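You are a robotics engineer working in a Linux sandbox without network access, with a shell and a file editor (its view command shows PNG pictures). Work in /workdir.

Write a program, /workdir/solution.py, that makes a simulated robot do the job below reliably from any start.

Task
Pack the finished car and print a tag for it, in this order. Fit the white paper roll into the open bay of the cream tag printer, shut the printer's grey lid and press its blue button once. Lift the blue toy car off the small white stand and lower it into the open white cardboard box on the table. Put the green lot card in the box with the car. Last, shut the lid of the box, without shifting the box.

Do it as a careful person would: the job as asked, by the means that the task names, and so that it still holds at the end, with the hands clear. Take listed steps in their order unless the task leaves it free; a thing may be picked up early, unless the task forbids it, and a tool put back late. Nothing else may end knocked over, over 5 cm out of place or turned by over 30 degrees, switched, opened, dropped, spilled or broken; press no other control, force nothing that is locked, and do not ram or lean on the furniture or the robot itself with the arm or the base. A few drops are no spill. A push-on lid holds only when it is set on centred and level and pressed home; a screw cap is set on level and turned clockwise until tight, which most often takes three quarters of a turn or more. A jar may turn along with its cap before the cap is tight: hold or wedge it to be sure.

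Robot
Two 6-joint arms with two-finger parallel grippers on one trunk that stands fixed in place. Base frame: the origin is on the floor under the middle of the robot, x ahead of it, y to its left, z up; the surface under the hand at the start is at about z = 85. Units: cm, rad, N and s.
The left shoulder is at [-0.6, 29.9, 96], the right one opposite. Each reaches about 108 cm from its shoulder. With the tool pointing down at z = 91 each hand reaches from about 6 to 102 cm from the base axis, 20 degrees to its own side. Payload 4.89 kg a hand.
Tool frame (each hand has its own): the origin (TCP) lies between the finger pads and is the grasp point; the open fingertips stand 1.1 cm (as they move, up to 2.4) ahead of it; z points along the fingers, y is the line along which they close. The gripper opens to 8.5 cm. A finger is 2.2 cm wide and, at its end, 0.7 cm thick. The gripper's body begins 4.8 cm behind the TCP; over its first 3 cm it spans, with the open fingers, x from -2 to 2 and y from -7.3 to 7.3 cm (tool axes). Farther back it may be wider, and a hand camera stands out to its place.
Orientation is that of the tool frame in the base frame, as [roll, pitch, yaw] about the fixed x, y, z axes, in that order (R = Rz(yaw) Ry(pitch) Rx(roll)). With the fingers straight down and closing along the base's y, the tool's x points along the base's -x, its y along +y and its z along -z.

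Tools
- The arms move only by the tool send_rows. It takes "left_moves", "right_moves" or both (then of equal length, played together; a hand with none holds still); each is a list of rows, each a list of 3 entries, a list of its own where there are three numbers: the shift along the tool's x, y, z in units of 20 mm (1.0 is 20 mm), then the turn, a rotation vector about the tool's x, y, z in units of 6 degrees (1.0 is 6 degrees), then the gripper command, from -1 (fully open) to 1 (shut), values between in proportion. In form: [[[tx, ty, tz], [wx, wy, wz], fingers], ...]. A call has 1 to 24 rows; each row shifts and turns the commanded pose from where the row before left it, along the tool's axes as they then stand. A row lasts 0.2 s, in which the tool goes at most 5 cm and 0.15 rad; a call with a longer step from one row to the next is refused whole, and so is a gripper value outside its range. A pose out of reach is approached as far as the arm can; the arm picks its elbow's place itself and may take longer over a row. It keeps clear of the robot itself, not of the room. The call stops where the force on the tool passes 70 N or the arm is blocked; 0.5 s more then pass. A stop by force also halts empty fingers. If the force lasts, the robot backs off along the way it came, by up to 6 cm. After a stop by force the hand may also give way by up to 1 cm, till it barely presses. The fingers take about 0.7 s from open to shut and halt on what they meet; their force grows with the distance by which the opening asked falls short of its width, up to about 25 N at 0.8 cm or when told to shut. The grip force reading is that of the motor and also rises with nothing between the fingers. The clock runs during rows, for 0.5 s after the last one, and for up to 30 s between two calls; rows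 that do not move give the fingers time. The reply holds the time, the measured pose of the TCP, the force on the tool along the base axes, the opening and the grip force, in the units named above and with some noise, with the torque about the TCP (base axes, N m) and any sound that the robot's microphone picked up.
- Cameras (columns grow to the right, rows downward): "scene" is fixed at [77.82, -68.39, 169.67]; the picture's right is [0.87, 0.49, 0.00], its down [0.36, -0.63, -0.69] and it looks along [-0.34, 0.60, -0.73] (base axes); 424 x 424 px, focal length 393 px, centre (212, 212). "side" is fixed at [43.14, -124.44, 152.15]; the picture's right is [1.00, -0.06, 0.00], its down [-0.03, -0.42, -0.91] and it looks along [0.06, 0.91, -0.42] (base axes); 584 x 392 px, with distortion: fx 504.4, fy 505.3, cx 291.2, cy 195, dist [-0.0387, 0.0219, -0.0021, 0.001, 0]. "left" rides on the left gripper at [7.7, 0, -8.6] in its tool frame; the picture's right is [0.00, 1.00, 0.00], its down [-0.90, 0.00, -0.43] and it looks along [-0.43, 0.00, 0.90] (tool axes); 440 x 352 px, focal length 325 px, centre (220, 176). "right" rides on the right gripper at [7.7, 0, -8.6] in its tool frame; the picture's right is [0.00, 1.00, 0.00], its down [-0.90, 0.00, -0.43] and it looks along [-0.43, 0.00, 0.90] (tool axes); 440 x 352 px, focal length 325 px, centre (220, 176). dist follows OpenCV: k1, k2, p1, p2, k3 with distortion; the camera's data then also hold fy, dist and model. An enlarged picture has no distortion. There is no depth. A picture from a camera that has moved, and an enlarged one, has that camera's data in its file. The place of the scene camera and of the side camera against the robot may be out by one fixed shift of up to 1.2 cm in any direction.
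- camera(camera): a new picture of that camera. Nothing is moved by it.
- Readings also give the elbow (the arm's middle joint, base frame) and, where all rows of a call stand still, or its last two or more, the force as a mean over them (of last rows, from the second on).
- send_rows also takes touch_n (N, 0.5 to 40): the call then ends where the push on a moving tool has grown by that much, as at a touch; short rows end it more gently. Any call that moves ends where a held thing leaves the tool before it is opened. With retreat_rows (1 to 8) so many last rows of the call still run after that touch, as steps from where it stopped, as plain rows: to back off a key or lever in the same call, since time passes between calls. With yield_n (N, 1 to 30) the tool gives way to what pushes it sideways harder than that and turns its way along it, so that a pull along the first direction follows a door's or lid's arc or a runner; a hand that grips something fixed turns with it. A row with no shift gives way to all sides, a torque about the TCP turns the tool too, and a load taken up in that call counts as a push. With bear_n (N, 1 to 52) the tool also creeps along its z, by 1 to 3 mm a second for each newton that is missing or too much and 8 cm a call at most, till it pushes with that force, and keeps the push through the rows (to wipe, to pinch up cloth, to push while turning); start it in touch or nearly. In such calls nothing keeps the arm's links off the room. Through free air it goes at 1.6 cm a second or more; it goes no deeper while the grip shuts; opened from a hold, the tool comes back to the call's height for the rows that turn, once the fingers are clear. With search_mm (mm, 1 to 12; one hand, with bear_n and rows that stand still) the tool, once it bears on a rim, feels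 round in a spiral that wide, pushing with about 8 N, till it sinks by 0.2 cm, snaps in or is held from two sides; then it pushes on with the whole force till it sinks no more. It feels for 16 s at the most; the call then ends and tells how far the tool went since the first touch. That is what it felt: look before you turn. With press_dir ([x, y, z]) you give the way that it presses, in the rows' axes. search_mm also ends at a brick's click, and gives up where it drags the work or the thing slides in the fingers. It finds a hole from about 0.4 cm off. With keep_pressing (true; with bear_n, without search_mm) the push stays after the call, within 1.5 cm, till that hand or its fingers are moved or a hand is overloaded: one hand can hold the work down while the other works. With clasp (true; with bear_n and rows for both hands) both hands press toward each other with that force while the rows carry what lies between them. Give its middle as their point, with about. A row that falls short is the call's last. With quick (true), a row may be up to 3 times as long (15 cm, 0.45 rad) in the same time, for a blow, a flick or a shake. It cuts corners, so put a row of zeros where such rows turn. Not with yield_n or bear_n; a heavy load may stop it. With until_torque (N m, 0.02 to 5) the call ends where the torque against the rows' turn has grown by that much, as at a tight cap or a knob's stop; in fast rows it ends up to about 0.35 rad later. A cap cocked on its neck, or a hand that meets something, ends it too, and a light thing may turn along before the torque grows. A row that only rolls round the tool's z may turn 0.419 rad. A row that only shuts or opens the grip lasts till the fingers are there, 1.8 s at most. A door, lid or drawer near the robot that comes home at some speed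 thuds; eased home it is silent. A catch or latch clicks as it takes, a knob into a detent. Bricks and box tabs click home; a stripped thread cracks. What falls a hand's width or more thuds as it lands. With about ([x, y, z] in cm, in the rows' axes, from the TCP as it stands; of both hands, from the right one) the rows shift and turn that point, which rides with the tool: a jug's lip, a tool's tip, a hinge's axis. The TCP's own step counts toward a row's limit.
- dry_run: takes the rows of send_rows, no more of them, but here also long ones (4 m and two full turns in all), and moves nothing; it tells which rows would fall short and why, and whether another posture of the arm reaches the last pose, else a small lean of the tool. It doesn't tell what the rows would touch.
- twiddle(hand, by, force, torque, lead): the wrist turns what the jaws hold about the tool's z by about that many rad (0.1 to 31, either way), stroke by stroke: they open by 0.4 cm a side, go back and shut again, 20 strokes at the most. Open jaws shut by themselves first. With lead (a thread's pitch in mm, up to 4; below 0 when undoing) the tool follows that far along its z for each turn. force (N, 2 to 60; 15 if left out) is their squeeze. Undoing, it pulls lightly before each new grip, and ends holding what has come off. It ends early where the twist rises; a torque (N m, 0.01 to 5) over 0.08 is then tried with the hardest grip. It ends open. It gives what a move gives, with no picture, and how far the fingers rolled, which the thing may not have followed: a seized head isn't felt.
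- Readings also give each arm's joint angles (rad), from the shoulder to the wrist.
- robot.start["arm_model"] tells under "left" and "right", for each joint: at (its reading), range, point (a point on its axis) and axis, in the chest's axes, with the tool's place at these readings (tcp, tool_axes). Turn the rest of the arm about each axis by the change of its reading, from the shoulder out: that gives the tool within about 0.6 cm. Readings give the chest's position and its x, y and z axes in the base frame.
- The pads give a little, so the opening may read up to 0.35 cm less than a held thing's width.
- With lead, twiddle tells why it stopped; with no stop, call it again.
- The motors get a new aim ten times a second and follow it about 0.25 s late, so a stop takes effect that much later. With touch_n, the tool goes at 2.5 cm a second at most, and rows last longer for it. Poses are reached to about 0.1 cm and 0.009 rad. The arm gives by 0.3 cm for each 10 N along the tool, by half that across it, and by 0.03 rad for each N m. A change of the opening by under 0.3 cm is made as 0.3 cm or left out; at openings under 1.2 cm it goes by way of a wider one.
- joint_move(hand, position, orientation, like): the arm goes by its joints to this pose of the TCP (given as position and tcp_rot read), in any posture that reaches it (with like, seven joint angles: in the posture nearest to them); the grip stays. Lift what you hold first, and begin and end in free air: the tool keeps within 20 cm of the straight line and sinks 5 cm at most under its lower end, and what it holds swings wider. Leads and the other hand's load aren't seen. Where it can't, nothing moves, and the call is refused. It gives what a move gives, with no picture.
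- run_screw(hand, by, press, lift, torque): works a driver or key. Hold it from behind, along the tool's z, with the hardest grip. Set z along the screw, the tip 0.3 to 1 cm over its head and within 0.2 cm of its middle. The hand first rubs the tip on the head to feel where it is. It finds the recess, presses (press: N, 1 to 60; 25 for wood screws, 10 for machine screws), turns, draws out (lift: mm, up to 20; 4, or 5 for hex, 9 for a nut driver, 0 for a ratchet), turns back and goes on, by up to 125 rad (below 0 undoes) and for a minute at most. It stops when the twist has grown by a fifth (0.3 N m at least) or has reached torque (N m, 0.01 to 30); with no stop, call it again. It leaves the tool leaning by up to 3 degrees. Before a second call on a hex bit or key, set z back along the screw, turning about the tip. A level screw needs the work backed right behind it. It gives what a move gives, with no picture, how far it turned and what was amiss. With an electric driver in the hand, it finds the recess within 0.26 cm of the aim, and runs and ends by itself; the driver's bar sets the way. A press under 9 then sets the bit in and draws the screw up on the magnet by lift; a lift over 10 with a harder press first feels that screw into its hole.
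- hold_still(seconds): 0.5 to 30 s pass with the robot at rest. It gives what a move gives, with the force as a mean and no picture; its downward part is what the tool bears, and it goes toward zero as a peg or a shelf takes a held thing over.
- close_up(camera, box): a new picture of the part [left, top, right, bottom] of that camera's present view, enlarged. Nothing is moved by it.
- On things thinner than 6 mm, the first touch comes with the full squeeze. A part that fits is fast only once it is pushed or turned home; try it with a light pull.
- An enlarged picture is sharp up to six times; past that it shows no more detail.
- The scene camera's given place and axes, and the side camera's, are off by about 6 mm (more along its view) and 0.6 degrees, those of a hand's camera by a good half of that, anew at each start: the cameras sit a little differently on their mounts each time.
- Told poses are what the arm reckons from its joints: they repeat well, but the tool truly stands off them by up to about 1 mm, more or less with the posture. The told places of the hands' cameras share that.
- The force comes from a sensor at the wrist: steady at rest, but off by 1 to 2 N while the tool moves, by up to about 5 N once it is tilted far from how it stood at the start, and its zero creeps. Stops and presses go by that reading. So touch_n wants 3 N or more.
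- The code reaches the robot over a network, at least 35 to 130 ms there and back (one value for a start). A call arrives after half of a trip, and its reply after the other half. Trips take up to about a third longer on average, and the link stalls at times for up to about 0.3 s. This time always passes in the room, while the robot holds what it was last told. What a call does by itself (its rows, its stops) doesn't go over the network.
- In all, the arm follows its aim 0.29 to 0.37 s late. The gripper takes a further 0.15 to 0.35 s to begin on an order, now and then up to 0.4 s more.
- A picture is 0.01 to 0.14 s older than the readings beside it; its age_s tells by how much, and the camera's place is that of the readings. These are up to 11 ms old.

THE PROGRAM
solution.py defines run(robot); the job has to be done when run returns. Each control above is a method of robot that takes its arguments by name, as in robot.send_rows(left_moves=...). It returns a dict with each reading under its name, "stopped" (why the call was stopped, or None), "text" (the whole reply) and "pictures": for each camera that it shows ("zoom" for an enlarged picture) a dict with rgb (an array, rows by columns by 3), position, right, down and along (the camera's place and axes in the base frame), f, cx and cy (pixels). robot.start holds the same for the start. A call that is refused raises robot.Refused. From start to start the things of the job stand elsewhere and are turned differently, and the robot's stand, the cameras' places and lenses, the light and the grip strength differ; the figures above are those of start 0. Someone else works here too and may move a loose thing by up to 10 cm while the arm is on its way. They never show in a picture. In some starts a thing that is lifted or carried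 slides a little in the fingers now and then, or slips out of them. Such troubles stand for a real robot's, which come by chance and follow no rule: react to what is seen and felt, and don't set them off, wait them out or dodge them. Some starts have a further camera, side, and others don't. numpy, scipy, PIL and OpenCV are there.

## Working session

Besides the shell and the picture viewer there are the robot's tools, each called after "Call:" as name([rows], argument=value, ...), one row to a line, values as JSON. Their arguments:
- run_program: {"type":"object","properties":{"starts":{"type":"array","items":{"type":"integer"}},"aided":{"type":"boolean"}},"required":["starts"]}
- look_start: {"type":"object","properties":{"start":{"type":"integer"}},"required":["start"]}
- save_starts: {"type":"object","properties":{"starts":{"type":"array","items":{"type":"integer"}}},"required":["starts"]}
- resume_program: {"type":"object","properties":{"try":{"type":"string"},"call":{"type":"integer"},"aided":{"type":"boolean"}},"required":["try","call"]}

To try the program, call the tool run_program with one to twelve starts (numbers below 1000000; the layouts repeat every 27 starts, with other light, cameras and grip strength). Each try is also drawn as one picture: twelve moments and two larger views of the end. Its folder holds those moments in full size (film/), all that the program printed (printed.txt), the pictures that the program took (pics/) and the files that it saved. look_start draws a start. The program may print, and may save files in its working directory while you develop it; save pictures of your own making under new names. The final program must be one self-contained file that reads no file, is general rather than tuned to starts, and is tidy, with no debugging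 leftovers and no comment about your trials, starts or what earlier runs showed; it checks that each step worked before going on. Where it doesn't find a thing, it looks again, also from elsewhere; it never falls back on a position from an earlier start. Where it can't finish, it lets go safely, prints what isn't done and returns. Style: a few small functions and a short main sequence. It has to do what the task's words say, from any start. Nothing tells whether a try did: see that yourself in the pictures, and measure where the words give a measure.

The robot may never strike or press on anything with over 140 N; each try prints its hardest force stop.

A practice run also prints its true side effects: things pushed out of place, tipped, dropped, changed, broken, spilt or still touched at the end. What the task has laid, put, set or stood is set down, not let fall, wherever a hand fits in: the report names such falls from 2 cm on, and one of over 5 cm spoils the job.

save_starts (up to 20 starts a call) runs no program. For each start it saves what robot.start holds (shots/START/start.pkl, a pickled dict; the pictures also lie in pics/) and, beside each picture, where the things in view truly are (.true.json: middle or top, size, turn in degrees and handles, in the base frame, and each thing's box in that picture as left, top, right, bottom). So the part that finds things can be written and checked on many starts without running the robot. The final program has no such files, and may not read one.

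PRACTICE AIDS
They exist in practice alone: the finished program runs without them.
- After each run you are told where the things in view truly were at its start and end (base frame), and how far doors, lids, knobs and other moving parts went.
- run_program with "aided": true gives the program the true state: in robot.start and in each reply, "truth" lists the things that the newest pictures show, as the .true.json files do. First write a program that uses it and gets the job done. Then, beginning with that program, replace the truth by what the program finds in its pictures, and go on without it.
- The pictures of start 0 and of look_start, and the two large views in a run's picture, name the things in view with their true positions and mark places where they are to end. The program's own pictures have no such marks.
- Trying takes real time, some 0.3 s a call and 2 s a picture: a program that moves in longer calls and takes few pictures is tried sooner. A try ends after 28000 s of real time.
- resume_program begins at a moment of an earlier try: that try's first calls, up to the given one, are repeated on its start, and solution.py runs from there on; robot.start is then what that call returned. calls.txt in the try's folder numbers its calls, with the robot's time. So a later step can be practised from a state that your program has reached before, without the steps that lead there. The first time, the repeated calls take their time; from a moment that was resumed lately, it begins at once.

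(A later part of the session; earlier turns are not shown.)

```bash
cd /workdir && cat solution.py | sed -n 1,520p
```

```text
"""Loads a tag printer, prints a tag, packs a toy car and its lot card into a box and shuts the box.

Things are found by fitting their outlines to the hand cameras' pictures, and each step is checked by a look.
Poses are 4x4 matrices in the base frame; lengths are in cm and angles in degrees.
"""
from collections import namedtuple
from contextlib import suppress
from itertools import cycle

import cv2
import numpy as np
from scipy.spatial.transform import Rotation, Slerp


def shift(x=0.0, y=0.0, z=0.0):
    pose = np.eye(4)
    pose[:3, 3] = x, y, z
    return pose


def turn(axis, degrees):
    pose = np.eye(4)
    pose[:3, :3] = Rotation.from_euler(axis, degrees, degrees=True).as_matrix()
    return pose


def apply(pose, points):
    return np.asarray(points) @ pose[:3, :3].T + pose[:3, 3]


def heading(pose):
    return np.degrees(np.arctan2(pose[1, 0], pose[0, 0]))


def apart(a, b):
    return np.linalg.norm(a[:3, 3] - b[:3, 3])


def raised(pose, height):
    return shift(z=max(0, height - pose[2, 3])) @ pose


def grid(xs, ys, zs):
    return np.stack(np.meshgrid(xs, ys, zs), -1).reshape(-1, 3).astype(float)


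def span(a, b):
    return np.linspace(a, b, int(abs(b - a) / 1.2) + 2)


def block(low, high):
    """Points that fill the space between two corners."""
    return grid(*map(span, low, high))


inv = np.linalg.inv
DOWN = turn("y", 180)
MOUNT = shift(7.7, 0, -8.6) @ turn("y", -25.5) @ turn("z", 90)
TABLE = 85.0


def line(*corners, step=0.7):
    """Points along a polyline, each with its direction."""
    pieces = []
    for a, b in zip(np.array(corners[:-1], float), np.array(corners[1:], float)):
        count = max(2, round(np.linalg.norm(b - a) / step))
        pieces += [(a + (b - a) * (k + 0.5) / count, b - a) for k in range(count)]
    return np.array(pieces)


def rectangle(x0, x1, y0, y1, z, step=0.7, corner=0.0):
    """The four sides of a level rectangle, less its rounded corners."""
    return np.concatenate([line((x0 + corner, y, z), (x1 - corner, y, z), step=step) for y in (y0, y1)]
                          + [line((x, y0 + corner, z), (x, y1 - corner, z), step=step) for x in (x0, x1)])


def circle(x, y, z, radius, count=24):
    angles = np.arange(count) * 2 * np.pi / count
    return np.array([((x + radius * c, y + radius * s, z), (-s, c, 0)) for c, s in zip(np.cos(angles), np.sin(angles))])


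def placed(pose, outline):
    return np.stack([apply(pose, outline[:, 0]), outline[:, 1] @ pose[:3, :3].T], 1)


def balanced(rgb):
    """Colours relative to the table's white. Its cast is taken where it isn't overexposed; where it is, it stays white."""
    level, burnt = rgb.min(2), rgb > 250
    white, sound = float(np.percentile(level, 87.5)), ~burnt.any(2)
    cast = np.median(rgb[sound & (level >= np.percentile(level[sound], 75))], 0)
    return np.maximum(rgb * cast.min() / cast, burnt * np.minimum(level, white)[..., None]) / white


class View:
    """A picture with its camera's pose, its white-balanced colours and its edges."""

    def __init__(self, picture, pose):
        self.pose, self.f = pose, picture["f"]
        self.centre = np.array([picture["cx"], picture["cy"]]) - 0.5
        rgb = cv2.GaussianBlur(picture["rgb"].astype(np.float32), (0, 0), 0.9)
        self.rgb = balanced(rgb)
        v, u = np.indices(rgb.shape[:2])
        self.hidden = (v > 225) & (abs(u - self.centre[0]) > 100)
        self.fields = {0: self.trace_edges()}

    def trace_edges(self):
        """Thin edges, each as a vector at twice the angle of its direction."""
        soft = np.sqrt(self.rgb)
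        dx, dy = cv2.Sobel(soft, -1, 1, 0) / 8, cv2.Sobel(soft, -1, 0, 1) / 8
        field = np.dstack([(dy * dy - dx * dx).sum(2), -2 * (dx * dy).sum(2)])
        power = np.linalg.norm(field, axis=2) + 1e-12
        strength = np.sqrt(power)
        across = 0.5 * np.arctan2(-field[..., 1], -field[..., 0])
        v, u = np.indices(strength.shape, np.float32)
        sides = [cv2.remap(strength, u + s * np.cos(across), v + s * np.sin(across), cv2.INTER_LINEAR) for s in (1, -1)]
        grain = np.percentile(strength, 30)
        weight = np.clip((strength - 2 * grain - 0.002) / 0.012, 0, 1) * (strength >= np.maximum(*sides))
        return field * (weight / power)[..., None].astype(np.float32)

    def edges(self, blur):
        if blur not in self.fields:
            self.fields[blur] = cv2.GaussianBlur(self.fields[0], (0, 0), blur) * (2.5 * blur)
            self.fields[blur][self.hidden] = np.nan
        return self.fields[blur]

    def pixels(self, points):
        local = apply(inv(self.pose), points)
        return local[..., :2] / np.maximum(local[..., 2:], 1e-3) * self.f + self.centre

    def hide(self, points):
        """Leaves out what a solid with these corners covers in the picture."""
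        if apply(inv(self.pose), points)[:, 2].min() > 1:
            hull = cv2.convexHull(self.pixels(points).astype(np.int32))
            self.hidden |= cv2.fillConvexPoly(np.zeros(self.hidden.shape, np.uint8), hull, 1) > 0

    def shows(self, colour, points):
        """For each point: 1 where the picture has that colour, 0 where it hasn't, nan outside the picture."""
        u, v = np.moveaxis(np.round(self.pixels(points)).astype(int), -1, 0)
        inside = (u >= 0) & (v >= 0) & (u < self.rgb.shape[1]) & (v < self.rgb.shape[0])
        mask = np.where(self.hidden, np.nan, colour(*np.moveaxis(self.rgb, -1, 0)))
        return np.where(inside, mask[v * inside, u * inside], np.nan)

    def agreement(self, outline, poses, slack):
        """For each pose and outline point: 1 on a like edge, about 0 elsewhere, nan outside the picture."""
        local = (inv(self.pose) @ poses).astype(np.float32)
        points = local[:, :3, :3] @ outline[:, 0].T.astype(np.float32) + local[:, :3, 3:]
        along = local[:, :3, :3] @ outline[:, 1].T.astype(np.float32)
        depth = np.maximum(points[:, 2], 1e-3)
        x, y = points[:, 0] / depth, points[:, 1] / depth
        dx, dy = along[:, 0] - x * along[:, 2], along[:, 1] - y * along[:, 2]
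        blur = 2 ** int(np.clip(np.round(np.log2(slack * self.f / np.median(depth) + 1e-6)), 0, 4))
        u, v = x * np.float32(self.f) + np.float32(self.centre[0]), y * np.float32(self.f) + np.float32(self.centre[1])
        edge = cv2.remap(self.edges(blur), u, v, cv2.INTER_LINEAR, borderValue=(np.nan, np.nan))
        return np.clip((edge[..., 0] * (dx * dx - dy * dy) + edge[..., 1] * 2 * dx * dy) / (dx * dx + dy * dy + 1e-9), -0.2, 1)


def support(outline, poses, views, slack=0.0):
    """How much of the outline lies on edges, from 0 to 1, for each pose."""
    scores = []
    for start in range(0, len(poses), 4000):
        hits = np.hstack([view.agreement(outline, poses[start:start + 4000], slack) for view in views])
        seen = np.maximum(np.isfinite(hits).sum(1), 0.8 * len(outline))
        scores.append(np.nansum(hits, 1) / seen)
    return np.concatenate(scores)


def nudged(pose, steps):
    """The pose after each step of x, y, z and three turns in its own axes."""
    moves = np.tile(np.eye(4), (len(steps), 1, 1))
    moves[:, :3, :3] = Rotation.from_rotvec(steps[:, 3:], degrees=True).as_matrix()
    moves[:, :3, 3] = steps[:, :3]
    return pose @ moves


def fit(outline, pose, spread, views):
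    """Slides an outline onto the pictures' edges; gives its pose and its support."""
    random = np.random.default_rng(0)
    lever = np.radians(np.linalg.norm(outline[:, 0] - outline[:, 0].mean(0), axis=1).mean())
    mean, spread = np.zeros(6), np.array(spread, float)
    cover = np.diag(spread ** 2)
    slack = 0.5 * max(spread[:3].max(), spread[3:].max() * lever)
    for _ in range(16):
        steps = random.multivariate_normal(mean, cover, 250, method="eigh")
        best = steps[np.argsort(-support(outline, nudged(pose, steps), views, slack))[:30]]
        cover = 0.35 * cover + 0.65 * (best - mean).T @ (best - mean) / len(best)
        mean, slack = best.mean(0), slack * 0.72
    pose = nudged(pose, mean[None])
    return pose[0], support(outline, pose, views)[0]


def mirrored(outline):
    """The outline together with its mirror image in y."""
    return np.concatenate([outline, outline * (1, -1, 1)])


OPEN_PADS = mirrored(np.concatenate([
    line((-1.06, 4.25, -1.6), (-1.06, 4.25, 0.5), step=0.2),
    line((-0.6, 4.25, 1.08), (0.6, 4.25, 1.08), step=0.12),
    line((1.0, 4.3, 0.89), (1.0, 4.87, 0.89), step=0.06),
    line((1.1, 4.92, -2.63), (1.1, 4.92, 0.5), step=0.2),
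    line((1.1, 4.4, -2.63), (1.1, 4.4, 0.5), step=0.3),
    line((1.1, 4.4, -2.63), (1.1, 4.92, -2.63), step=0.07)]))


def camera_pose(picture):
    pose = shift(*picture["position"])
    pose[:3, :3] = Rotation.from_matrix(np.transpose([picture[axis] for axis in ("right", "down", "along")])).as_matrix()
    return pose


def true_mount(pictures):
    """Where a hand's camera truly sits on the tool, from how it sees its own open pads."""
    views = [View(picture, np.eye(4)) for picture in pictures]
    for view in views:
        view.hidden[:] = False
    pads = placed(inv(MOUNT), OPEN_PADS)
    tries = [fit(pads, shift(z=depth), (0.3, 0.3, 0.4, 0, 0, 0.3), views) for depth in (-0.8, 0, 0.8)]
    error, quality = max(tries, key=lambda found: found[1])
    return MOUNT @ inv(error) if quality > 0.4 else MOUNT


def blue(r, g, b):
    return (b > 1.5 * r + 0.03) & (b > 1.1 * g)


def yellow(r, g, b):
    return (g > 1.4 * b + 0.05) & (r > g) & (r < 1.5 * g)


def orange(r, g, b):
    return (r > 1.5 * g + 0.05) & (g > 1.1 * b)


def green(r, g, b):
    return (g > 1.05 * r) & (g > b) & (g > 0.525 * (r + b)) & (r > 0.2) & (r > 0.7 * g)


def cardboard(r, g, b):
    return (g > 0.15) & (b > 0.84 * r) & (b < (1.09 - 0.125 * g) * r) & (abs(g - r) < 0.06 * r)


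def dark(r, g, b):
    return (r < 0.45) & (g < 0.45) & (b < 0.45)


def pale(r, g, b):
    return (r > 0.55) & (g > 0.55) & (b > 0.5)


def paper(r, g, b):
    return (g > 0.97) & (r > 1.035 * b) & (abs(r - g) < 0.04)


# A shape's patch has its colour, and so has its origin, which lies at one of its heights. It looks the same after a
# turn by its period. Step and spread set the search for it, and least is the support that it needs. The origins: on the
# roll's top face or in its middle, on the printer's button, the car's roof, the card's middle and the box's hinge.
Shape = namedtuple("Shape", "outline colour patch heights period step spread least bulk")
ROLL = Shape(
    outline=np.concatenate([circle(0, 0, 0, 2.9, 36), circle(0, 0, 0, 0.95, 16)]),
    colour=dark, patch=grid(0, 0, 0), heights=(91.0, 92.7, 99.4), period=0, step=0.5, spread=(0.4, 0.4, 0.1, 0, 0, 0), least=0.47,
    bulk=block((-2.9, -2.9, -6), (2.9, 2.9, 0)))
LYING_ROLL = Shape(
    outline=mirrored(np.concatenate([placed(turn("x", 90), circle(0, 0, 3, 2.9, 40)[3:18]),
                                     line((2.9, 0, 0), (2.9, 3, 0), step=0.45), line((-2.9, 0, 0), (-2.9, 3, 0), step=0.45)])),
    colour=paper, patch=grid((-1, 1), (-2, 0, 2), 2.7), heights=(87.9,), period=180, step=0.6, spread=(0.5, 0.5, 0.2, 0, 0, 4),
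    least=0.45, bulk=block((-2.9, -3, -2.9), (2.9, 3, 2.9)))
PRINTER = Shape(
    outline=np.concatenate([circle(0, 0, 0, 0.97, 16), circle(4.05, -1.1, -0.5, 0.5, 8), circle(4.05, 8.0, -0.5, 0.5, 8),
                            rectangle(-0.85, 0.95, 2.45, 8.0, -0.5, step=0.5),
                            line((9, -0.15, -0.5), (2.75, -0.15, -0.5), (2.75, 7.05, -0.5), (9, 7.05, -0.5)),
                            line((12, -1.95, -0.5), (-2.4, -1.95, -0.5), (-2.4, 8.85, -0.5), (12, 8.85, -0.5), step=1.0)]),
    colour=blue, patch=grid(0, 0, 0), heights=(93.9,), period=360, step=0.5, spread=(0.4, 0.4, 0.1, 0, 0, 3), least=0.38,
    bulk=np.vstack([block((-2.4, -2, -8), (12.5, 9, -0.5)), block((11, -2, 0), (12.5, 9, 10))]))
CAR = Shape(
    outline=np.concatenate([rectangle(-2.42, 2.42, -2.88, 2.88, 0, step=0.25, corner=1.0), circle(0.6, 0, 0.3, 0.45, 8),
                            rectangle(-9.9, 6.3, -4.05, 4.05, -3.0, step=0.5, corner=2.0)]),
    colour=yellow, patch=grid((-1.5, 0, 1.5), (-1.8, 1.8), 0), heights=(94.2, 91.4), period=360, step=0.7,
    spread=(0.5, 0.5, 0.3, 0, 0, 4), least=0.35, bulk=block((-10.1, -4.2, -6.2), (6.4, 4.2, 0)))
CARD = Shape(
    outline=rectangle(-6.35, 6.35, -3.8, 3.8, 0, step=0.5),
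    colour=green, patch=grid((-5, -2, 2, 5), (-2.6, 0, 2.6), 0), heights=(85.1, 87.3, 89.5, 91.7, 93.9), period=180, step=1.0,
    spread=(0.7, 0.7, 1.0, 3, 5, 4), least=0.35, bulk=block((-6.4, -3.8, 0), (6.4, 3.8, 0)))
FLAT_CARD = CARD._replace(heights=(85.1,), spread=(0.7, 0.7, 0, 0, 0, 4))
CARD_REST = CARD._replace(bulk=block((-3.7, -2.1, -6.5), (3.7, 2.1, -0.5)))
DRIVER = Shape(
    outline=circle(0, 0, 0, 1.7, 24),
    colour=orange, patch=grid(0, 0, 0), heights=(105.0,), period=0, step=0.5, spread=(0.4, 0.4, 0, 0, 0, 0), least=0.2,
    bulk=block((-2, -2, -18), (2, 2, 1.5)))
BOX_LID = np.concatenate([line((-9.75, 0, 0), (-9.75, -11.1, 0), (9.75, -11.1, 0), (9.75, 0, 0), step=1.0),
                          line((-9, -11.4, -1.7), (9, -11.4, -1.7), step=1.0)])


def open_box(lid):
    """The box with its lid at that angle."""
    swing = turn("x", -lid)
    outline = np.concatenate([rectangle(-9.7, 9.7, -11.1, -0.3, -0.25), placed(swing, BOX_LID)])
    patch = np.vstack([grid((-8, -3, 3, 8), (-9.7, -1.5), -1), grid((-8, 8), -5.6, -1),
                       apply(swing, grid((-8, -3, 3, 8), (-3, -6, -9), 0))])
    cover = np.vstack([block((-9.8, -11.2, 0), (9.8, 0, 0)), block((-9, -11.1, -2), (9, -11.1, -1))])
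    bulk = np.vstack([block((-9.8, -11.2, -8.6), (9.8, 0, 0)), apply(swing, cover)])
    return Shape(outline, cardboard, patch, heights=(93.7,), period=360, step=1.5, spread=(0.8, 0.8, 0, 0, 0, 4), least=0.3, bulk=bulk)


def share(colour, points, views):
    """Of the points along the last axis but one, the share that the pictures show in that colour."""
    votes = np.concatenate([view.shows(colour, points) for view in views], -1)
    return np.nansum(votes, -1) / np.maximum(np.isfinite(votes).sum(-1), 0.7 * points.shape[-2])


def tint(shape, poses, views):
    return share(shape.colour, shape.patch @ poses[:, :3, :3].transpose(0, 2, 1) + poses[:, None, :3, 3], views)


def find(shape, views, near=(62, 0), within=75):
    """The pose at which the pictures show the shape best, with its support."""
    offsets = np.arange(-within, within, shape.step)
    spots = grid(near[0] + offsets, near[1] + offsets, shape.heights)
    spots = spots[(np.hypot(*(spots[:, :2] - near[:2]).T) < within) & (share(shape.colour, spots[:, None], views) > 0.4)]
    poses = np.array([turn("z", yaw) for yaw in range(0, max(shape.period, 1), 9)], np.float32)[None].repeat(len(spots), 0)
    poses[..., :3, 3] = spots[:, None]
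    poses = poses.reshape(-1, 4, 4)
    tints = tint(shape, poses, views)
    poses, tints = poses[tints > 0.4], tints[tints > 0.4]
    if not len(poses):
        return None, 0
    scores = tints ** 2 * support(shape.outline[::2], poses, views, 0.5 * shape.step)
    found = []
    for _ in range(6):
        start = poses[np.argmax(scores)].astype(float)
        pose, quality = fit(shape.outline, start, shape.spread, views)
        found.append((pose, quality * min(1, 0.2 + tint(shape, pose[None], views)[0])))
        scores[(np.linalg.norm(poses[:, :3, 3] - start[:3, 3], axis=1) < 2) & (poses[:, :3, 0] @ start[:3, 0] > 0.95)] = -1
    return max(found, key=lambda result: result[1])


class Mishap(Exception):
    """A step went wrong in a way that a new try may put right."""


class Thing:
    """A thing on the table: the shapes that it may show and, while that is known, its pose."""

    def __init__(self, name, *shapes):
        self.name, self.shapes, self.shape, self.pose = name, shapes, shapes[0], None

    def search(self, views):
        for shape in self.shapes:
            pose, quality = find(shape, views)
            if self.pose is None and quality > shape.least:
                self.shape, self.pose = shape, pose

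    def sight(self, *views):
        """Where the pictures show it, at or near its last place."""
        pose, quality = fit(self.shape.outline, self.pose, np.multiply(self.shape.spread, 0.7), views)
        if quality > 0.65:
            return pose
        elsewhere, better = find(self.shape, views, self.pose[:2, 3], 13)
        if better > max(quality + 0.1, self.shape.least):
            return elsewhere
        if quality < 0.8 * self.shape.least:
            self.pose = None
            raise Mishap(f"the {self.name} is no longer in sight")
        return pose

    def check(self, *views):
        """Takes its pose anew from the pictures; tells how far it has moved."""
        before, self.pose = self.pose, self.sight(*views)
        return apart(before, self.pose)


# What a hand holds, its pose in the tool's frame and its width between the fingers.
Load = namedtuple("Load", "thing seat width")
OPEN = 8.5


def aimed(point, distance, bearing=0, pitch=0):
    """The tool's pose at which its camera looks at a point, pitched from straight down toward a bearing."""
    camera = shift(*point) @ turn("z", bearing) @ turn("y", -pitch) @ DOWN @ shift(z=-distance) @ turn("z", 90)
    return camera @ inv(MOUNT)


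def solids(opening):
    """The gripper as blocks in its own frame: fingers, links, body, wrist, camera and plug."""
    fingers, links = opening / 2 + 1.3, 6.1 + 0.14 * opening
    return np.array([[(-1.1, -fingers, -3), (1.1, fingers, 2.4 - 0.018 * opening ** 2)], [(-2, -links, -8.5), (2, links, -2.6)],
                     [(-3.8, -3.8, -15), (3.8, 3.8, -8)], [(-6, -6, -30), (6, 6, -15)],
                     [(3, -4, -12), (9.8, 4, -7.5)], [(-6.4, -2.5, -14), (-3, 2.5, -9)]])


class Hand:
    """One arm with its gripper and its camera."""

    def __init__(self, robot, side):
        self.robot, self.side, self.sign = robot, side, 1 if side == "left" else -1
        self.opening, self.load, self.other, self.clicks = OPEN, None, None, 0
        self.note(robot.start)
        pictures = [robot.start["pictures"][side], robot.camera(camera=side)["pictures"][side]]
        self.correction = inv(camera_pose(pictures[0])) @ self.pose @ true_mount(pictures)

    def note(self, reply):
        self.width = reply[self.side + "_gripper_width"]
        self.pose = shift(*reply[self.side + "_position"])
        self.pose[:3, :3] = Rotation.from_euler("xyz", reply[self.side + "_tcp_rot"]).as_matrix()

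    def mind_load(self, reply):
        slipped = f"({self.side} hand): the held thing left" in (reply["stopped"] or "")
        if self.load and (slipped or reply[self.side + "_gripper_width"] < self.load.width - 1):
            lost, self.load = self.load, None
            raise Mishap(f"the {lost.thing.name} slipped out of the fingers")

    def bearing(self, point):
        """The direction in which the arm stretches to a point."""
        return np.degrees(np.arctan2(point[1] - 42 * self.sign, point[0] - 6))

    def split(self, pose):
        """The tool's lean, and its yaw as the wrist has to take it: within half a turn of the arm's direction."""
        arm = self.bearing(pose[:3, 3])
        rotation = Rotation.from_matrix((pose @ DOWN)[:3, :3])
        yaw = (2 * np.degrees(np.arctan2(*rotation.as_quat()[2:])) - arm + 180) % 360 - 180 + arm
        return rotation * Rotation.from_euler("z", -yaw, degrees=True), yaw

    def twist(self, pose):
        return abs(self.split(pose)[1] - self.bearing(pose[:3, 3]))

    def path(self, goals, pace, origin=None):
        """Poses on straight lines through the goals, eased at each and at most pace cm apart."""
        poses = []
        for start, goal in zip([self.pose if origin is None else origin, *goals], goals):
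            (lean0, yaw0), (lean1, yaw1) = self.split(start), self.split(goal)
            angle = abs(yaw1 - yaw0) + np.degrees((lean0.inv() * lean1).magnitude())
            count = int(np.ceil(1.5 * max(apart(start, goal) / pace, angle / 8, 0.1)))
            leans = Slerp([0, 1], Rotation.concatenate([lean0, lean1]))
            for t in np.arange(1, count + 1) / count:
                s = min(t * t * (3 - 2 * t), 1)
                pose = shift(*start[:3, 3] + s * (goal - start)[:3, 3])
                pose[:3, :3] = leans(s).as_matrix()
                poses.append(pose @ turn("z", yaw0 + s * (yaw1 - yaw0)) @ DOWN)
        return poses

    def rows(self, poses):
        steps = inv(np.array([self.pose, *poses[:-1]])) @ np.array(poses)
        turns = Rotation.from_matrix(steps[:, :3, :3]).as_rotvec(degrees=True) / 6
        return [[(step[:3, 3] / 2).tolist(), spin.tolist(), 1 - 2 * self.opening / OPEN] for step, spin in zip(steps, turns)]

    def follow(self, poses, **options):
        """Moves through the poses; tells why it was stopped, if it was."""
        rows = self.rows(poses)
        for first in range(0, len(rows), 24):
            reply = self.robot.send_rows(**{self.side + "_moves": rows[first:first + 24]}, **options)
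            self.note(reply)
            self.clicks += "click" in reply["text"].partition("heard:")[2]
            self.mind_load(reply)
            self.other.mind_load(reply)
            if reply["stopped"]:
                return reply["stopped"]

    def move(self, *goals, pace=4.5, **options):
        stopped = self.follow(self.path(goals, pace) + [goals[-1]], **options)
        if stopped or apart(self.pose, goals[-1]) > 0.6:
            raise Mishap(f"the {self.side} hand didn't get through: {stopped or 'out of reach'}")

    def touch(self, goal, force):
        """Creeps toward the goal till it meets something; tells how far short it ended."""
        self.follow(self.path([goal], 0.5), touch_n=force)
        return apart(self.pose, goal)

    def blocks(self):
        """The gripper and its load as blocks in the tool's frame."""
        bulk = apply(self.load.seat, self.load.thing.shape.bulk) if self.load else np.zeros((1, 3))
        return np.vstack([solids(self.width), [[bulk.min(0), bulk.max(0)]]])

    def way(self, goal):
        """Up till all on the table is cleared, across, and down to the goal; a load keeps well inside the table's edge."""
        start, end = (raised(pose, 109.5 + self.blocks()[..., 2].max()) for pose in (self.pose, goal))
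        inside = [shift(max(0, 42 - (pose @ self.load.seat)[0, 3])) @ pose for pose in (start, end) if self.load and apart(start, end) > 20]
        return [start, *inside, end, goal]

    def travel(self, goal):
        self.move(*self.way(goal), pace=3.5 if self.load else 4.5)

    def reaches(self, route):
        poses = self.path(self.way(route[0]) + route[1:], 30)
        poses = poses[::-(len(poses) // 24 + 1)][::-1]
        return "every row is in reach" in self.robot.dry_run(**{self.side + "_moves": self.rows(poses)})["text"]

    def choose(self, options, route=lambda option: option):
        """The first of the options whose route the arm can take."""
        for option in options:
            if self.reaches(route(option)):
                return option
        raise Mishap(f"the {self.side} hand has no way to get there")

    def grip(self, opening):
        self.opening = min(opening, OPEN)
        self.follow([self.pose])

    def take(self, thing, pose, width):
        self.grip(0)
        if abs(self.width - width) > 0.4:
            raise Mishap(f"the fingers missed the {thing.name}")
        self.load, thing.pose = Load(thing, inv(self.pose) @ pose, width), None

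    def ease_off(self, points):
        """Lifts the load just off its place, and a little aside if it would graze a neighbour on its way up."""
        def room(pose):
            return min(clearance([shift(z=up) @ pose for up in range(7)], self.blocks(), points), 1)

        self.move(max([shift(x, y, 0.5) @ self.pose for x, y in ((0, 0), (1.5, 0), (0, 1.5), (-1.5, 0), (0, -1.5))], key=room), pace=0.5)

    def release(self, opening):
        self.load = None
        self.grip(opening)

    def see(self, with_load=False):
        """A view from the hand's camera that leaves out the other hand and, unless asked for, what that holds."""
        picture = self.robot.camera(camera=self.side)["pictures"][self.side]
        view = View(picture, camera_pose(picture) @ self.correction)
        for corners in self.other.blocks()[:-1 if with_load else None]:
            view.hide(apply(self.other.pose, grid(*corners.T)))
        return view
```

```bash
cd /workdir && cat solution.py | sed -n 521,1019p
```

```text
    def look(self, point, distance, bearings, pitch):
        """Looks at a point along the first of the bearings that the arm can take."""
        self.travel(self.choose([aimed(point, distance, bearing, pitch) for bearing in bearings], lambda pose: [pose]))
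        return self.see()

    def look_down(self, point, aside=0):
        """Looks straight down on a point, turned aside from the arm's direction as far as asked or as it can."""
        return self.look(point, 39 if self.load else 32, self.bearing(point) + np.array([aside, aside * 0.6, 0, 50, -50]), 0)

    def reseat(self, outline, views):
        """Finds how the load has slid along the pads and pivoted on them."""
        pose, quality = fit(placed(self.load.seat, outline), self.pose, (0.4, 0, 0.5, 0, 4, 0), views)
        if quality < 0.25:
            raise Mishap(f"the {self.load.thing.name} can't be seen in the hand")
        self.load = self.load._replace(seat=inv(self.pose) @ pose @ self.load.seat)

    def park(self):
        self.travel(shift(42, 52 * self.sign, 122) @ DOWN)

    def withdraw(self):
        """Backs out of whatever the hand was doing, keeping its load."""
        if self.pose[2, 3] < 112:
            self.grip(0 if self.load else self.width + 0.8)
            self.follow(self.path([self.pose @ shift(z=-6)], 1.5))
        self.park()
        if not self.load:
            self.grip(OPEN)


def clearance(poses, blocks, points):
    """The least distance between the points and the blocks carried through the poses; negative inside one."""
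    least = np.inf
    for pose in poses:
        local = apply(inv(pose), points)[:, None]
        beyond = np.maximum(blocks[:, 0] - local, local - blocks[:, 1])
        least = min(least, (np.linalg.norm(np.maximum(beyond, 0), axis=2) + np.minimum(beyond.max(2), 0)).min(initial=np.inf))
    return least


def by_room(options, room, enough=2.5):
    """The options that leave any room: first, in their order, those with enough of it, then the roomier ones."""
    rooms = np.array([min(room(option), enough) for option in options])
    return [options[k] for k in np.argsort(-rooms, kind="stable") if rooms[k] > 0.2]


# Sets of spots (x, y toward the hand's own side, pitch) at which a hand looks to survey the table. As the table is
# longer on the left, the left hand adds the far spot to each set.
OUTLOOKS = (((48, 16, 5), (46, 38, 5), (72, 28, 12)), ((44, 2, 10), (42, 26, 0), (62, 32, 8)),
            ((40, 12, 0), (44, 32, 5), (68, 14, 25)), ((46, -8, 22), (58, 22, 5), (50, 44, 15)))
FAR_SPOT = 70, 56, 20


class Bench:
    """The two hands and what they know of the things on the table."""

    def __init__(self, robot):
        self.hands = self.left, self.right = Hand(robot, "left"), Hand(robot, "right")
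        self.left.other, self.right.other = self.right, self.left
        self.roll, self.printer = Thing("roll", ROLL, LYING_ROLL), Thing("printer", PRINTER)
        self.car, self.card, self.box = Thing("car", CAR), Thing("card", CARD), Thing("box", open_box(100))
        self.loose = [self.roll, self.printer, self.car, self.card, self.box, Thing("card's rest", CARD_REST), Thing("screwdriver", DRIVER)]
        self.outlooks, self.lid, self.pressed = cycle(OUTLOOKS), 100.0, False

    def holds(self, thing):
        return any(hand.load and hand.load.thing is thing for hand in self.hands)

    def survey(self):
        """Looks over the table, from other places each time, for all that has no known place."""
        views, outlook = [], next(self.outlooks)
        for hand, spots in (self.left, (*outlook, FAR_SPOT)), (self.right, outlook):
            for x, y, pitch in spots:
                point = x, y * hand.sign, TABLE
                views.append(hand.look(point, 56, (0, hand.bearing(point)), pitch))
            hand.park()
        for thing in self.loose:
            if thing.pose is None and not self.holds(thing):
                thing.search(views)

    def locate(self, thing):
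        for _ in OUTLOOKS:
            if thing.pose is None:
                self.survey()
        if thing.pose is None:
            raise Mishap(f"the {thing.name} is nowhere in sight")
        return thing.pose

    def obstacles(self, but=None):
        """Points that fill the things which a hand may run into."""
        clouds = [apply(thing.pose, thing.shape.bulk) for thing in self.loose if thing is not but and thing.pose is not None]
        return np.vstack([np.empty((0, 3)), *clouds])

    def set_down(self, hand):
        """Sets a hand's load on a free spot at the front of the table."""
        blocks, points = hand.blocks(), self.obstacles()
        spots = [shift(40, y, TABLE + blocks[..., 2].max()) @ turn("z", -90 * hand.sign) @ DOWN for y in sorted(range(-21, 45, 3), key=abs)]
        spots = by_room(spots, lambda spot: clearance([shift(z=up) @ spot for up in range(0, 21, 5)], blocks, points), 6)
        spot = hand.choose(spots, lambda spot: [spot])
        hand.travel(shift(z=3) @ spot)
        hand.touch(shift(z=-1.5) @ spot, 3)
        hand.release(OPEN)
        hand.withdraw()

    def start_over(self, keep=None):
        """Backs the hands out and frees them of all but the thing to keep."""
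        first, second = sorted(self.hands, key=lambda hand: (bool(hand.load), hand.pose[2, 3]))
        with suppress(Mishap):
            first.withdraw()
        second.withdraw()
        first.withdraw()
        for hand in self.hands:
            if hand.load and hand.load.thing is not keep:
                self.set_down(hand)


def pick_from_above(bench, hand, thing, grips, width):
    """Comes down on a thing in stages, looking at it anew at each, and takes it by the roomiest grip."""
    def descent(grip):
        return [thing.pose @ grip @ shift(z=-back) for back in range(20, -1, -2)]

    points = bench.obstacles(thing)
    for _ in range(3):
        grip = hand.choose(by_room(grips, lambda grip: clearance(descent(grip), solids(OPEN), points)), lambda grip: descent(grip)[::5])
        hand.travel(descent(grip)[0])
        if thing.check(hand.see()) > 1.5:
            continue
        hand.move(descent(grip)[-1] @ shift(z=-5))
        if thing.check(hand.see()) > 1.5:
            continue
        hand.move(descent(grip)[-1], pace=0.5, touch_n=6)
        hand.take(thing, thing.pose, width)
        return hand.ease_off(points)
    raise Mishap(f"the {thing.name} doesn't stay put")


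# The tool's pose, from the middle of the lying roll, as the right hand holds it by its end faces.
END_GRIP = DOWN @ shift(z=-2.8)


def pick_roll(bench):
    """The left hand takes the roll if it stands, the right if it lies; from too far off the other brings it nearer."""
    roll, above = bench.roll, shift(z=20) @ bench.locate(bench.roll)
    if roll.shape is ROLL:
        yaws = sorted(range(-90, 100, 15), key=lambda yaw: abs(yaw - 45))
        hand, grips, width = bench.left, [turn("z", yaw) @ DOWN @ shift(z=0.5) for yaw in yaws], 5.7
    else:
        hand, grips, width = bench.right, [turn("z", yaw) @ END_GRIP for yaw in (0, 180)], 6.0
    if any(hand.reaches([above @ grip]) for grip in grips):
        return pick_from_above(bench, hand, roll, grips, width)
    pick_from_above(bench, hand.other, roll, grips, width)
    bench.set_down(hand.other)
    pick_roll(bench)


def hand_over(giver, taker, grasp, pose, width):
    """The taker closes in on the thing at that pose and grips it; the giver lets go and makes way."""
    taker.move(grasp @ shift(z=-4), pace=2)
    taker.move(grasp, pace=0.5, touch_n=6)
    taker.take(giver.load.thing, pose, width)
    giver.release(OPEN)
    giver.move(giver.pose @ shift(z=-8))
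    giver.park()


def hand_over_roll(bench):
    """The left hand draws in as it rises, to stay in reach, and holds the roll out aslant; the right takes it by its end faces."""
    left, right, points = bench.left, bench.right, bench.obstacles()
    left.move(raised(left.pose, 110.5), shift(y=3) @ raised(left.pose, 114), pace=3.5)
    giving, taking = turn("x", -45) @ turn("z", 90) @ DOWN @ shift(z=-2.5), turn("x", 45) @ END_GRIP
    swept = [shift(z=up) @ pose @ shift(z=-back) for pose in (giving, taking) for up in (0, 5, 10) for back in (0, 8)]
    middles = [shift(x, y, z) for z in (98, 103, 108, 113) for y in (-28, -34, -22) for x in (48, 42, 54)]
    middles = by_room(middles, lambda middle: clearance(middle @ swept, solids(OPEN), points), 4)
    middle = left.choose(middles, lambda middle: [middle @ giving])
    left.travel(middle @ giving)
    right.travel(middle @ taking @ shift(z=-10))
    foot = circle(0, 0, -6, 2.9, 48)
    outline = np.concatenate([ROLL.outline, foot[apply(left.load.seat, foot[:, 0])[:, 0] > 0.5]])
    left.reseat(outline, [left.see(), right.see(with_load=True)])
    roll = left.pose @ left.load.seat
    grasp = shift(*apply(roll, (0, 0, -3))) @ turn("x", np.degrees(np.arctan2(roll[2, 2], roll[1, 2]))) @ END_GRIP
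    hand_over(left, right, grasp, roll, 6.0)


def over_bay(bench, x, z, lean):
    """The hand's pose that holds the roll's middle x beyond the middle of the bay and z above its rim."""
    return bench.locate(bench.printer) @ shift(6.9 + x, 3.45, z - 0.65) @ turn("y", -lean) @ END_GRIP


def look_at_printer(bench):
    bench.right.travel(over_bay(bench, -4.5, 15, 6))
    view = bench.right.see()
    bench.printer.check(view)
    return view


def load_roll(bench):
    hand = bench.right
    for neighbour in bench.box, bench.card:
        bench.locate(neighbour)
    look_at_printer(bench)
    hand.park()
    pick_roll(bench)
    if bench.left.load:
        hand_over_roll(bench)
    hand.move(raised(hand.pose, 100), pace=2.5)
    ahead = over_bay(bench, -6, 7, 15)
    low_way_is_free = clearance(hand.path([ahead], 3), hand.blocks(), bench.obstacles(bench.printer)) > 2
    hand.move(*[ahead] if low_way_is_free else hand.way(ahead), pace=3)
    hand.move(over_bay(bench, -1.2, 7, 10), over_bay(bench, -0.3, 4, 4), pace=2)
    if hand.touch(over_bay(bench, -0.3, -1.8, 4), 4) > 2.2:
        raise Mishap("the roll doesn't go into the bay")
    hand.move(hand.pose @ shift(z=-0.1))
    hand.release(6.8)
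    hand.move(over_bay(bench, -0.5, 4, 6), over_bay(bench, -4, 15, 10))
    hand.grip(OPEN)


def printer_shows(bench, colour, patch):
    """The share of a patch on the printer that has this colour, seen from above."""
    view = look_at_printer(bench)
    return share(colour, apply(bench.printer.pose, patch), [view])


def roll_is_in(bench):
    return printer_shows(bench, pale, grid((6.1, 6.9, 7.7), np.linspace(1.25, 5.65, 9), -1.9)) > 0.9


def lid_route(hinge, length, opening, tool):
    """Poses at which the shut fingers stay behind a lid's free edge as it swings shut."""
    route, side = [], np.sign(tool[:3, 0] @ hinge[:3, 1])
    for angle in np.linspace(opening, 0, int(opening / 4) + 2):
        edge = apply(hinge @ turn("x", -angle), (0, -length, 0.1))
        contact = edge + 1.8 * (hinge @ turn("x", -min(angle, 90)))[:3, 1]
        route.append(shift(*contact) @ tool @ shift(1.1 * side, 0, -2.4))
    return route


def shut_lid(hand, route, force):
    """Leads a lid round by the route and presses it home."""
    hand.grip(0)
    hand.travel(route[0] @ shift(z=-6))
    hand.move(route[0], pace=0.5, touch_n=force)
    if hand.follow(route[1:-3]) or hand.touch(shift(z=-1) @ route[-1], force) > 1.5:
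        raise Mishap("something keeps the lid from shutting")
    hand.move(hand.pose @ shift(z=-5))
    hand.grip(OPEN)


def shut_printer(bench):
    printer = bench.locate(bench.printer)
    hinge = printer @ shift(12.3, 3.45, 0.2) @ turn("z", -90)
    shut_lid(bench.right, lid_route(hinge, 10.1, 92, turn("z", heading(printer)) @ turn("y", -25) @ DOWN), 5)


def printer_is_shut(bench):
    return printer_shows(bench, pale, grid((3.2, 5, 7), (-1.1, 3.45, 8), 0.2)) < 0.1


def print_tag(bench):
    hand, button = bench.right, bench.locate(bench.printer) @ DOWN @ shift(z=-2.4)
    if bench.pressed:
        return
    hand.grip(0)
    hand.travel(button @ shift(z=-2))
    clicks = hand.clicks
    hand.touch(button @ shift(z=0.8), 6)
    hand.move(button @ shift(z=-4))
    bench.pressed = hand.clicks > clicks
    hand.grip(OPEN)


def tag_is_out(bench):
    return printer_shows(bench, pale, grid(span(-6, -3.5), span(1.5, 5.4), -6)) > 0.4


def look_into_box(bench, *asides):
    """Takes the box's place and its lid's angle from above; opposed views make up for the camera's aim."""
    box, poses = bench.box, []
    bench.right.park()
    for aside in asides:
        view = bench.left.look_down(apply(bench.locate(box), (0, -4.5, 0)), aside)
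        box.check(view)
        poses.append(box.pose)
    if apart(poses[0], poses[-1]) > 1.5:
        raise Mishap("the box has moved")
    angles, change = np.arange(50, 153.0), inv(poses[0]) @ poses[-1]
    bench.lid = angles[np.argmax(support(BOX_LID, box.pose @ [turn("x", -angle) for angle in angles], [view]))]
    box.shape, box.pose = open_box(bench.lid), poses[0] @ shift(*change[:3, 3] / 2) @ turn("z", heading(change) / 2)
    return view


# How a thing goes into the box: its pose at a station, the stations (y, z, lean) in the box's frame on its way in and on
# the hand's way out, the opening that lets it go, and the slants to the box from which the other hand can watch.
# The lean keeps the gripper's knuckles from under the lid's flap, which would catch on them.
Passage = namedtuple("Passage", "seating way_in way_out opening slants")
CAR_PASSAGE = Passage(shift(x=1.85), [(-8, 20.5, 10), (-7.1, 8, 10), (-6.9, 6.5, 10), (-6.9, 1.5, 10), (-6.3, -0.5, 3), (-6.3, -3.1, 3)],
                      [(-6.3, -0.8, 3), (-6.8, 1.3, 12), (-8, 20.5, 10)], 6.4, (35, 145))
CARD_PASSAGE = Passage(turn("x", 90) @ shift(y=3.8), [(-7, 9, 20), (-3, 2, 24), (-1.4, -2.5, 24), (-1.1, -4.5, 24), (-0.6, -6.9, 22)],
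                       [(-2, -4, 25), (-5, 2, 24), (-7, 9, 20)], 1.2, (55, 125, 235, 305))


def box_routes(bench, hand, passage):
    """The hand's poses at the stations of a passage, with its load facing either way."""
    routes = [[bench.box.pose @ shift(0, y, z) @ turn("x", lean) @ turn("z", facing) @ passage.seating @ inv(hand.load.seat)
               for y, z, lean in passage.way_in + passage.way_out] for facing in (0, 180)]
    return sorted(routes, key=lambda route: hand.twist(route[0]))


def lower_into_box(bench, hand, passage):
    """Lowers a hand's load into the box and lets it go, while the other hand watches from the side."""
    watcher, box, bottom = hand.other, bench.box.pose, len(passage.way_in) - 1
    bearings = sorted(hand.sign * np.arange(45, 151, 15),
                      key=lambda bearing: -np.cos(np.radians(bearing - heading(box) - passage.slants)).max())
    hand.travel(hand.choose(box_routes(bench, hand, passage))[0])
    watcher.look(apply(box, (0, -4, 4)), 44, bearings, 50)
    hand.reseat(hand.load.thing.shape.outline, [hand.see(), watcher.see(with_load=True)])
    route = hand.choose(box_routes(bench, hand, passage))
    for station in route[:2]:
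        hand.move(station, pace=2)
        if apart(box, bench.box.sight(watcher.see())) > 1.3:
            raise Mishap("the box has moved")
    hand.move(*route[2:bottom], pace=0.5, touch_n=5)
    if hand.touch(route[bottom], 3) > 2.5:
        raise Mishap(f"the {hand.load.thing.name} doesn't go into the box")
    hand.release(passage.opening)
    hand.move(*route[bottom + 1:], pace=2)
    hand.grip(OPEN)


def pack_car(bench):
    hand = bench.left
    bench.locate(bench.car)
    look_into_box(bench, -90, 90)
    pick_from_above(bench, hand, bench.car, [shift(-0.6, 0, 0.5) @ turn("z", yaw) @ DOWN for yaw in (0, 180)], 5.65)
    hand.move(raised(hand.pose, 116), pace=2.5)
    lower_into_box(bench, hand, CAR_PASSAGE)


def car_is_in(bench):
    view, box = look_into_box(bench, 0), bench.box.pose
    car, quality = find(CAR, [view], apply(box, (0, -5.6, 0)), 5)
    return quality > CAR.least and car[2, 3] < 92.8 and abs(car[:3, 0] @ box[:3, 0]) > 0.97


# The card's pose in the frame of the tool that pinches the middle of a long edge.
PINCHED = shift(z=4.75) @ turn("x", -90)
# The places (y) along the table's front edge at which an arm can lay its fingers along that edge.
PINCH_SPOTS = {"left": (56, 60), "right": (-19, -24, -29, -34)}


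def pinch(hand, card, side, along, slope, rise, opening):
    """Pinches the card's long edge on that side by its faces, sloping down to a point a little above it."""
    grasp = card.pose @ side @ shift(along, 1.9, rise) @ turn("x", slope - 90) @ DOWN @ shift(z=-2.4)
    hand.grip(opening)
    hand.travel(grasp @ shift(z=-6))
    if card.check(hand.see()) > 1:
        card.pose = None
        raise Mishap("the card has moved")
    hand.move(grasp, pace=0.5, touch_n=6)
    hand.take(card, grasp @ PINCHED @ shift(x=along), 0)
    hand.move(shift(z=10) @ hand.pose, pace=2)


def pick_card(bench):
    """The right hand pinches the card where it stands out over its rest; a fallen one is fetched from the table."""
    hand, card, middle = bench.right, bench.card, bench.locate(bench.card)[:3, 3]
    if middle[2] < TABLE + 5:
        return fetch_flat_card(bench, bench.left if middle[1] > bench.box.pose[1, 3] else bench.right)
    card.check(hand.look(middle, 33, (60, 30, 90), 30), hand.look(middle, 33, (0, 30, -30), 5))
    if card.pose[2, 3] < TABLE + 5:
        raise Mishap("the card has fallen")
    pinch(hand, card, turn("z", 180 * (card.pose[0, 1] < 0)), 0, 18, 1.3, 4)


def table_edge(hand):
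    """How far ahead the table begins, from the lines of the metal strip along its front."""
    strip = np.concatenate([line((x, 15 * hand.sign, TABLE), (x, 35 * hand.sign, TABLE)) for x in (0, 1.8, 2.8, 4.3)])
    view, xs = hand.look_down((32, 25 * hand.sign, TABLE)), np.arange(21, 38, 0.1)
    scores = support(strip, np.array([shift(x) for x in xs]), [view], 0.15)
    if scores.max() < 0.2:
        raise Mishap("the table's edge can't be seen")
    return xs[scores.argmax()]


def drag_route(bench, hand, edge):
    """The fingertips' way with the flat card, to where its end stands out over the edge and the wrist has room."""
    def room(route):
        poses, wrist = hand.path(route, 5, route[0]), shift(edge, route[-1][1, 3] + 18, TABLE)
        return min(clearance(poses, solids(5.5), points), clearance([wrist], np.array([[(-9, -10, 12), (6, 10, 26)]]), points),
                   clearance(poses @ inv(route[0]) @ start, np.array([[(-5.4, -2.8, 0), (5.4, 2.8, 0)]]), points))

    card, points, (x, y, z) = bench.card.pose, bench.obstacles(bench.card), bench.card.pose[:3, 3]
    start, front = card @ turn("z", 180 * (card[0, 0] < 0)), min(x, edge + 6)
    spots = sorted(PINCH_SPOTS[hand.side], key=lambda spot: abs(spot - y))
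    ways = [[start, *(shift(u - x, v - y) @ start for u, v in (bend, (front, spot))), shift(edge + 2, spot, z) @ turn("z", 12)]
            for spot in spots for bend in ((front, y), (x, y), (x, spot))]
    presses = [shift(x=along) @ turn("z", yaw) @ turn("y", -lean) @ DOWN @ shift(z=-1.9)
               for lean in (0, 25) for along, yaw in ((4.5, 0), (2, -90), (2, 90), (0, 0))]
    return hand.choose(by_room([[stop @ press for stop in way] for press in presses for way in ways], room, 1.2))


def slide_card(bench, hand, edge):
    """Drags the card there stroke by stroke, as it lags behind the fingertips."""
    card = bench.card
    card.shape, card.pose = FLAT_CARD, shift(*card.pose[:2, 3], TABLE + 0.1) @ turn("z", heading(card.pose))
    for _ in range(16):
        card.check(hand.look_down(apply(card.pose, (0, 0, 4))))
        route = drag_route(bench, hand, edge)
        if abs((route[-1] - route[0])[0, 3]) < 0.7 and apart(route[0], route[-1]) < 1.8 and route[0][:3, 0] @ route[-1][:3, 0] > 0.99:
            return
        hand.grip(5.5)
        hand.travel(shift(z=3) @ route[0])
        hand.touch(shift(z=-1) @ route[0], 3)
        hand.follow(hand.path([shift(z=hand.pose[2, 3] - stop[2, 3]) @ stop for stop in route[1:]], 1.2)[:16], bear_n=8)
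        card.pose = shift(*(hand.pose - route[0])[:2, 3]) @ card.pose
        hand.follow(hand.path([shift(z=4) @ hand.pose], 2))
    raise Mishap("the card doesn't follow the fingers")


def fetch_flat_card(bench, hand):
    """Slides the card out over the table's front edge and pinches it there, reaching along the edge from the left."""
    card, edge = bench.card, table_edge(hand)
    slide_card(bench, hand, edge)
    side = turn("z", 180 * (card.pose[1, 1] < 0))
    border = card.pose @ side @ shift(y=3.8)
    pinch(hand, card, side, (edge - 2.8 - border[0, 3]) / border[0, 0], 14, 1.7, 6)


def hand_over_card(bench):
    """The right hand holds the card out level, and the left pinches its other long edge."""
    left, right = bench.left, bench.right
    right.travel(shift(45, -18, 124) @ turn("z", -135) @ turn("x", -90) @ DOWN)
    grasp = right.pose @ right.load.seat @ turn("x", 180) @ inv(PINCHED)
    left.travel(grasp @ shift(z=-9))
    hand_over(right, left, grasp, grasp @ PINCHED, 0)


def pack_card(bench):
    """Stands the card in the gap between the car and the wall that bears the hinge."""
    left, right = bench.hands
    look_into_box(bench, 90, -90)
    left.park()
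    if not bench.holds(bench.card):
        pick_card(bench)
    if right.load and not any(map(right.reaches, box_routes(bench, right, CARD_PASSAGE))):
        hand_over_card(bench)
    lower_into_box(bench, left if left.load else right, CARD_PASSAGE)


def card_is_in(bench):
    view = look_into_box(bench, 0)
    return share(green, apply(bench.box.pose, grid(span(-9, 9), np.arange(-10.8, 0, 0.4), 0)), [view]) > 0.015


def shut_box(bench):
    hand, box, points = bench.left, bench.locate(bench.box), bench.obstacles(bench.box)
    routes = [lid_route(box, 11.15, bench.lid + 10, turn("z", heading(box) + yaw) @ DOWN) for yaw in (90, 270)]
    routes = by_room(sorted(routes, key=lambda route: hand.twist(route[0])), lambda route: clearance(route[::3], solids(0), points))
    shut_lid(hand, hand.choose(routes), 4)


def box_is_shut(bench):
    top = apply(bench.box.pose, grid(span(-9, 9), span(-10.5, -0.5), 0))
    view = bench.left.look_down(top.mean(0))
    return share(pale, top, [view]) > 0.85 and share(blue, top, [view]) < 0.01


def attempt(robot, bench, act, worked, cargo):
    """Does a step till a look shows that it worked; before each new try the hands back off."""
    for again in range(8):
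        try:
            if again:
                bench.start_over(keep=bench.card)
                if cargo and not bench.holds(cargo) and cargo.pose is None and worked(bench):
                    return True
            act(bench)
            if worked(bench):
                return True
        except (Mishap, robot.Refused) as trouble:
            print("Trouble:", trouble)
    return False


def run(robot):
    bench = Bench(robot)
    steps = [("fit the roll into the printer", load_roll, roll_is_in, bench.roll),
             ("shut the printer's lid", shut_printer, printer_is_shut, None),
             ("print the tag", print_tag, tag_is_out, None),
             ("lower the car into the box", pack_car, car_is_in, bench.car),
             ("put the card in the box", pack_card, card_is_in, bench.card),
             ("shut the box", shut_box, box_is_shut, None)]
    while steps and attempt(robot, bench, *steps[0][1:]):
        cargo = steps.pop(0)[-1]
        bench.loose = [thing for thing in bench.loose if thing is not cargo]
    try:
        bench.start_over()
    except (Mishap, robot.Refused) as trouble:
        print("Trouble:", trouble)
    print("Not done: " + "; ".join(step[0] for step in steps) if steps else "All done.")
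```

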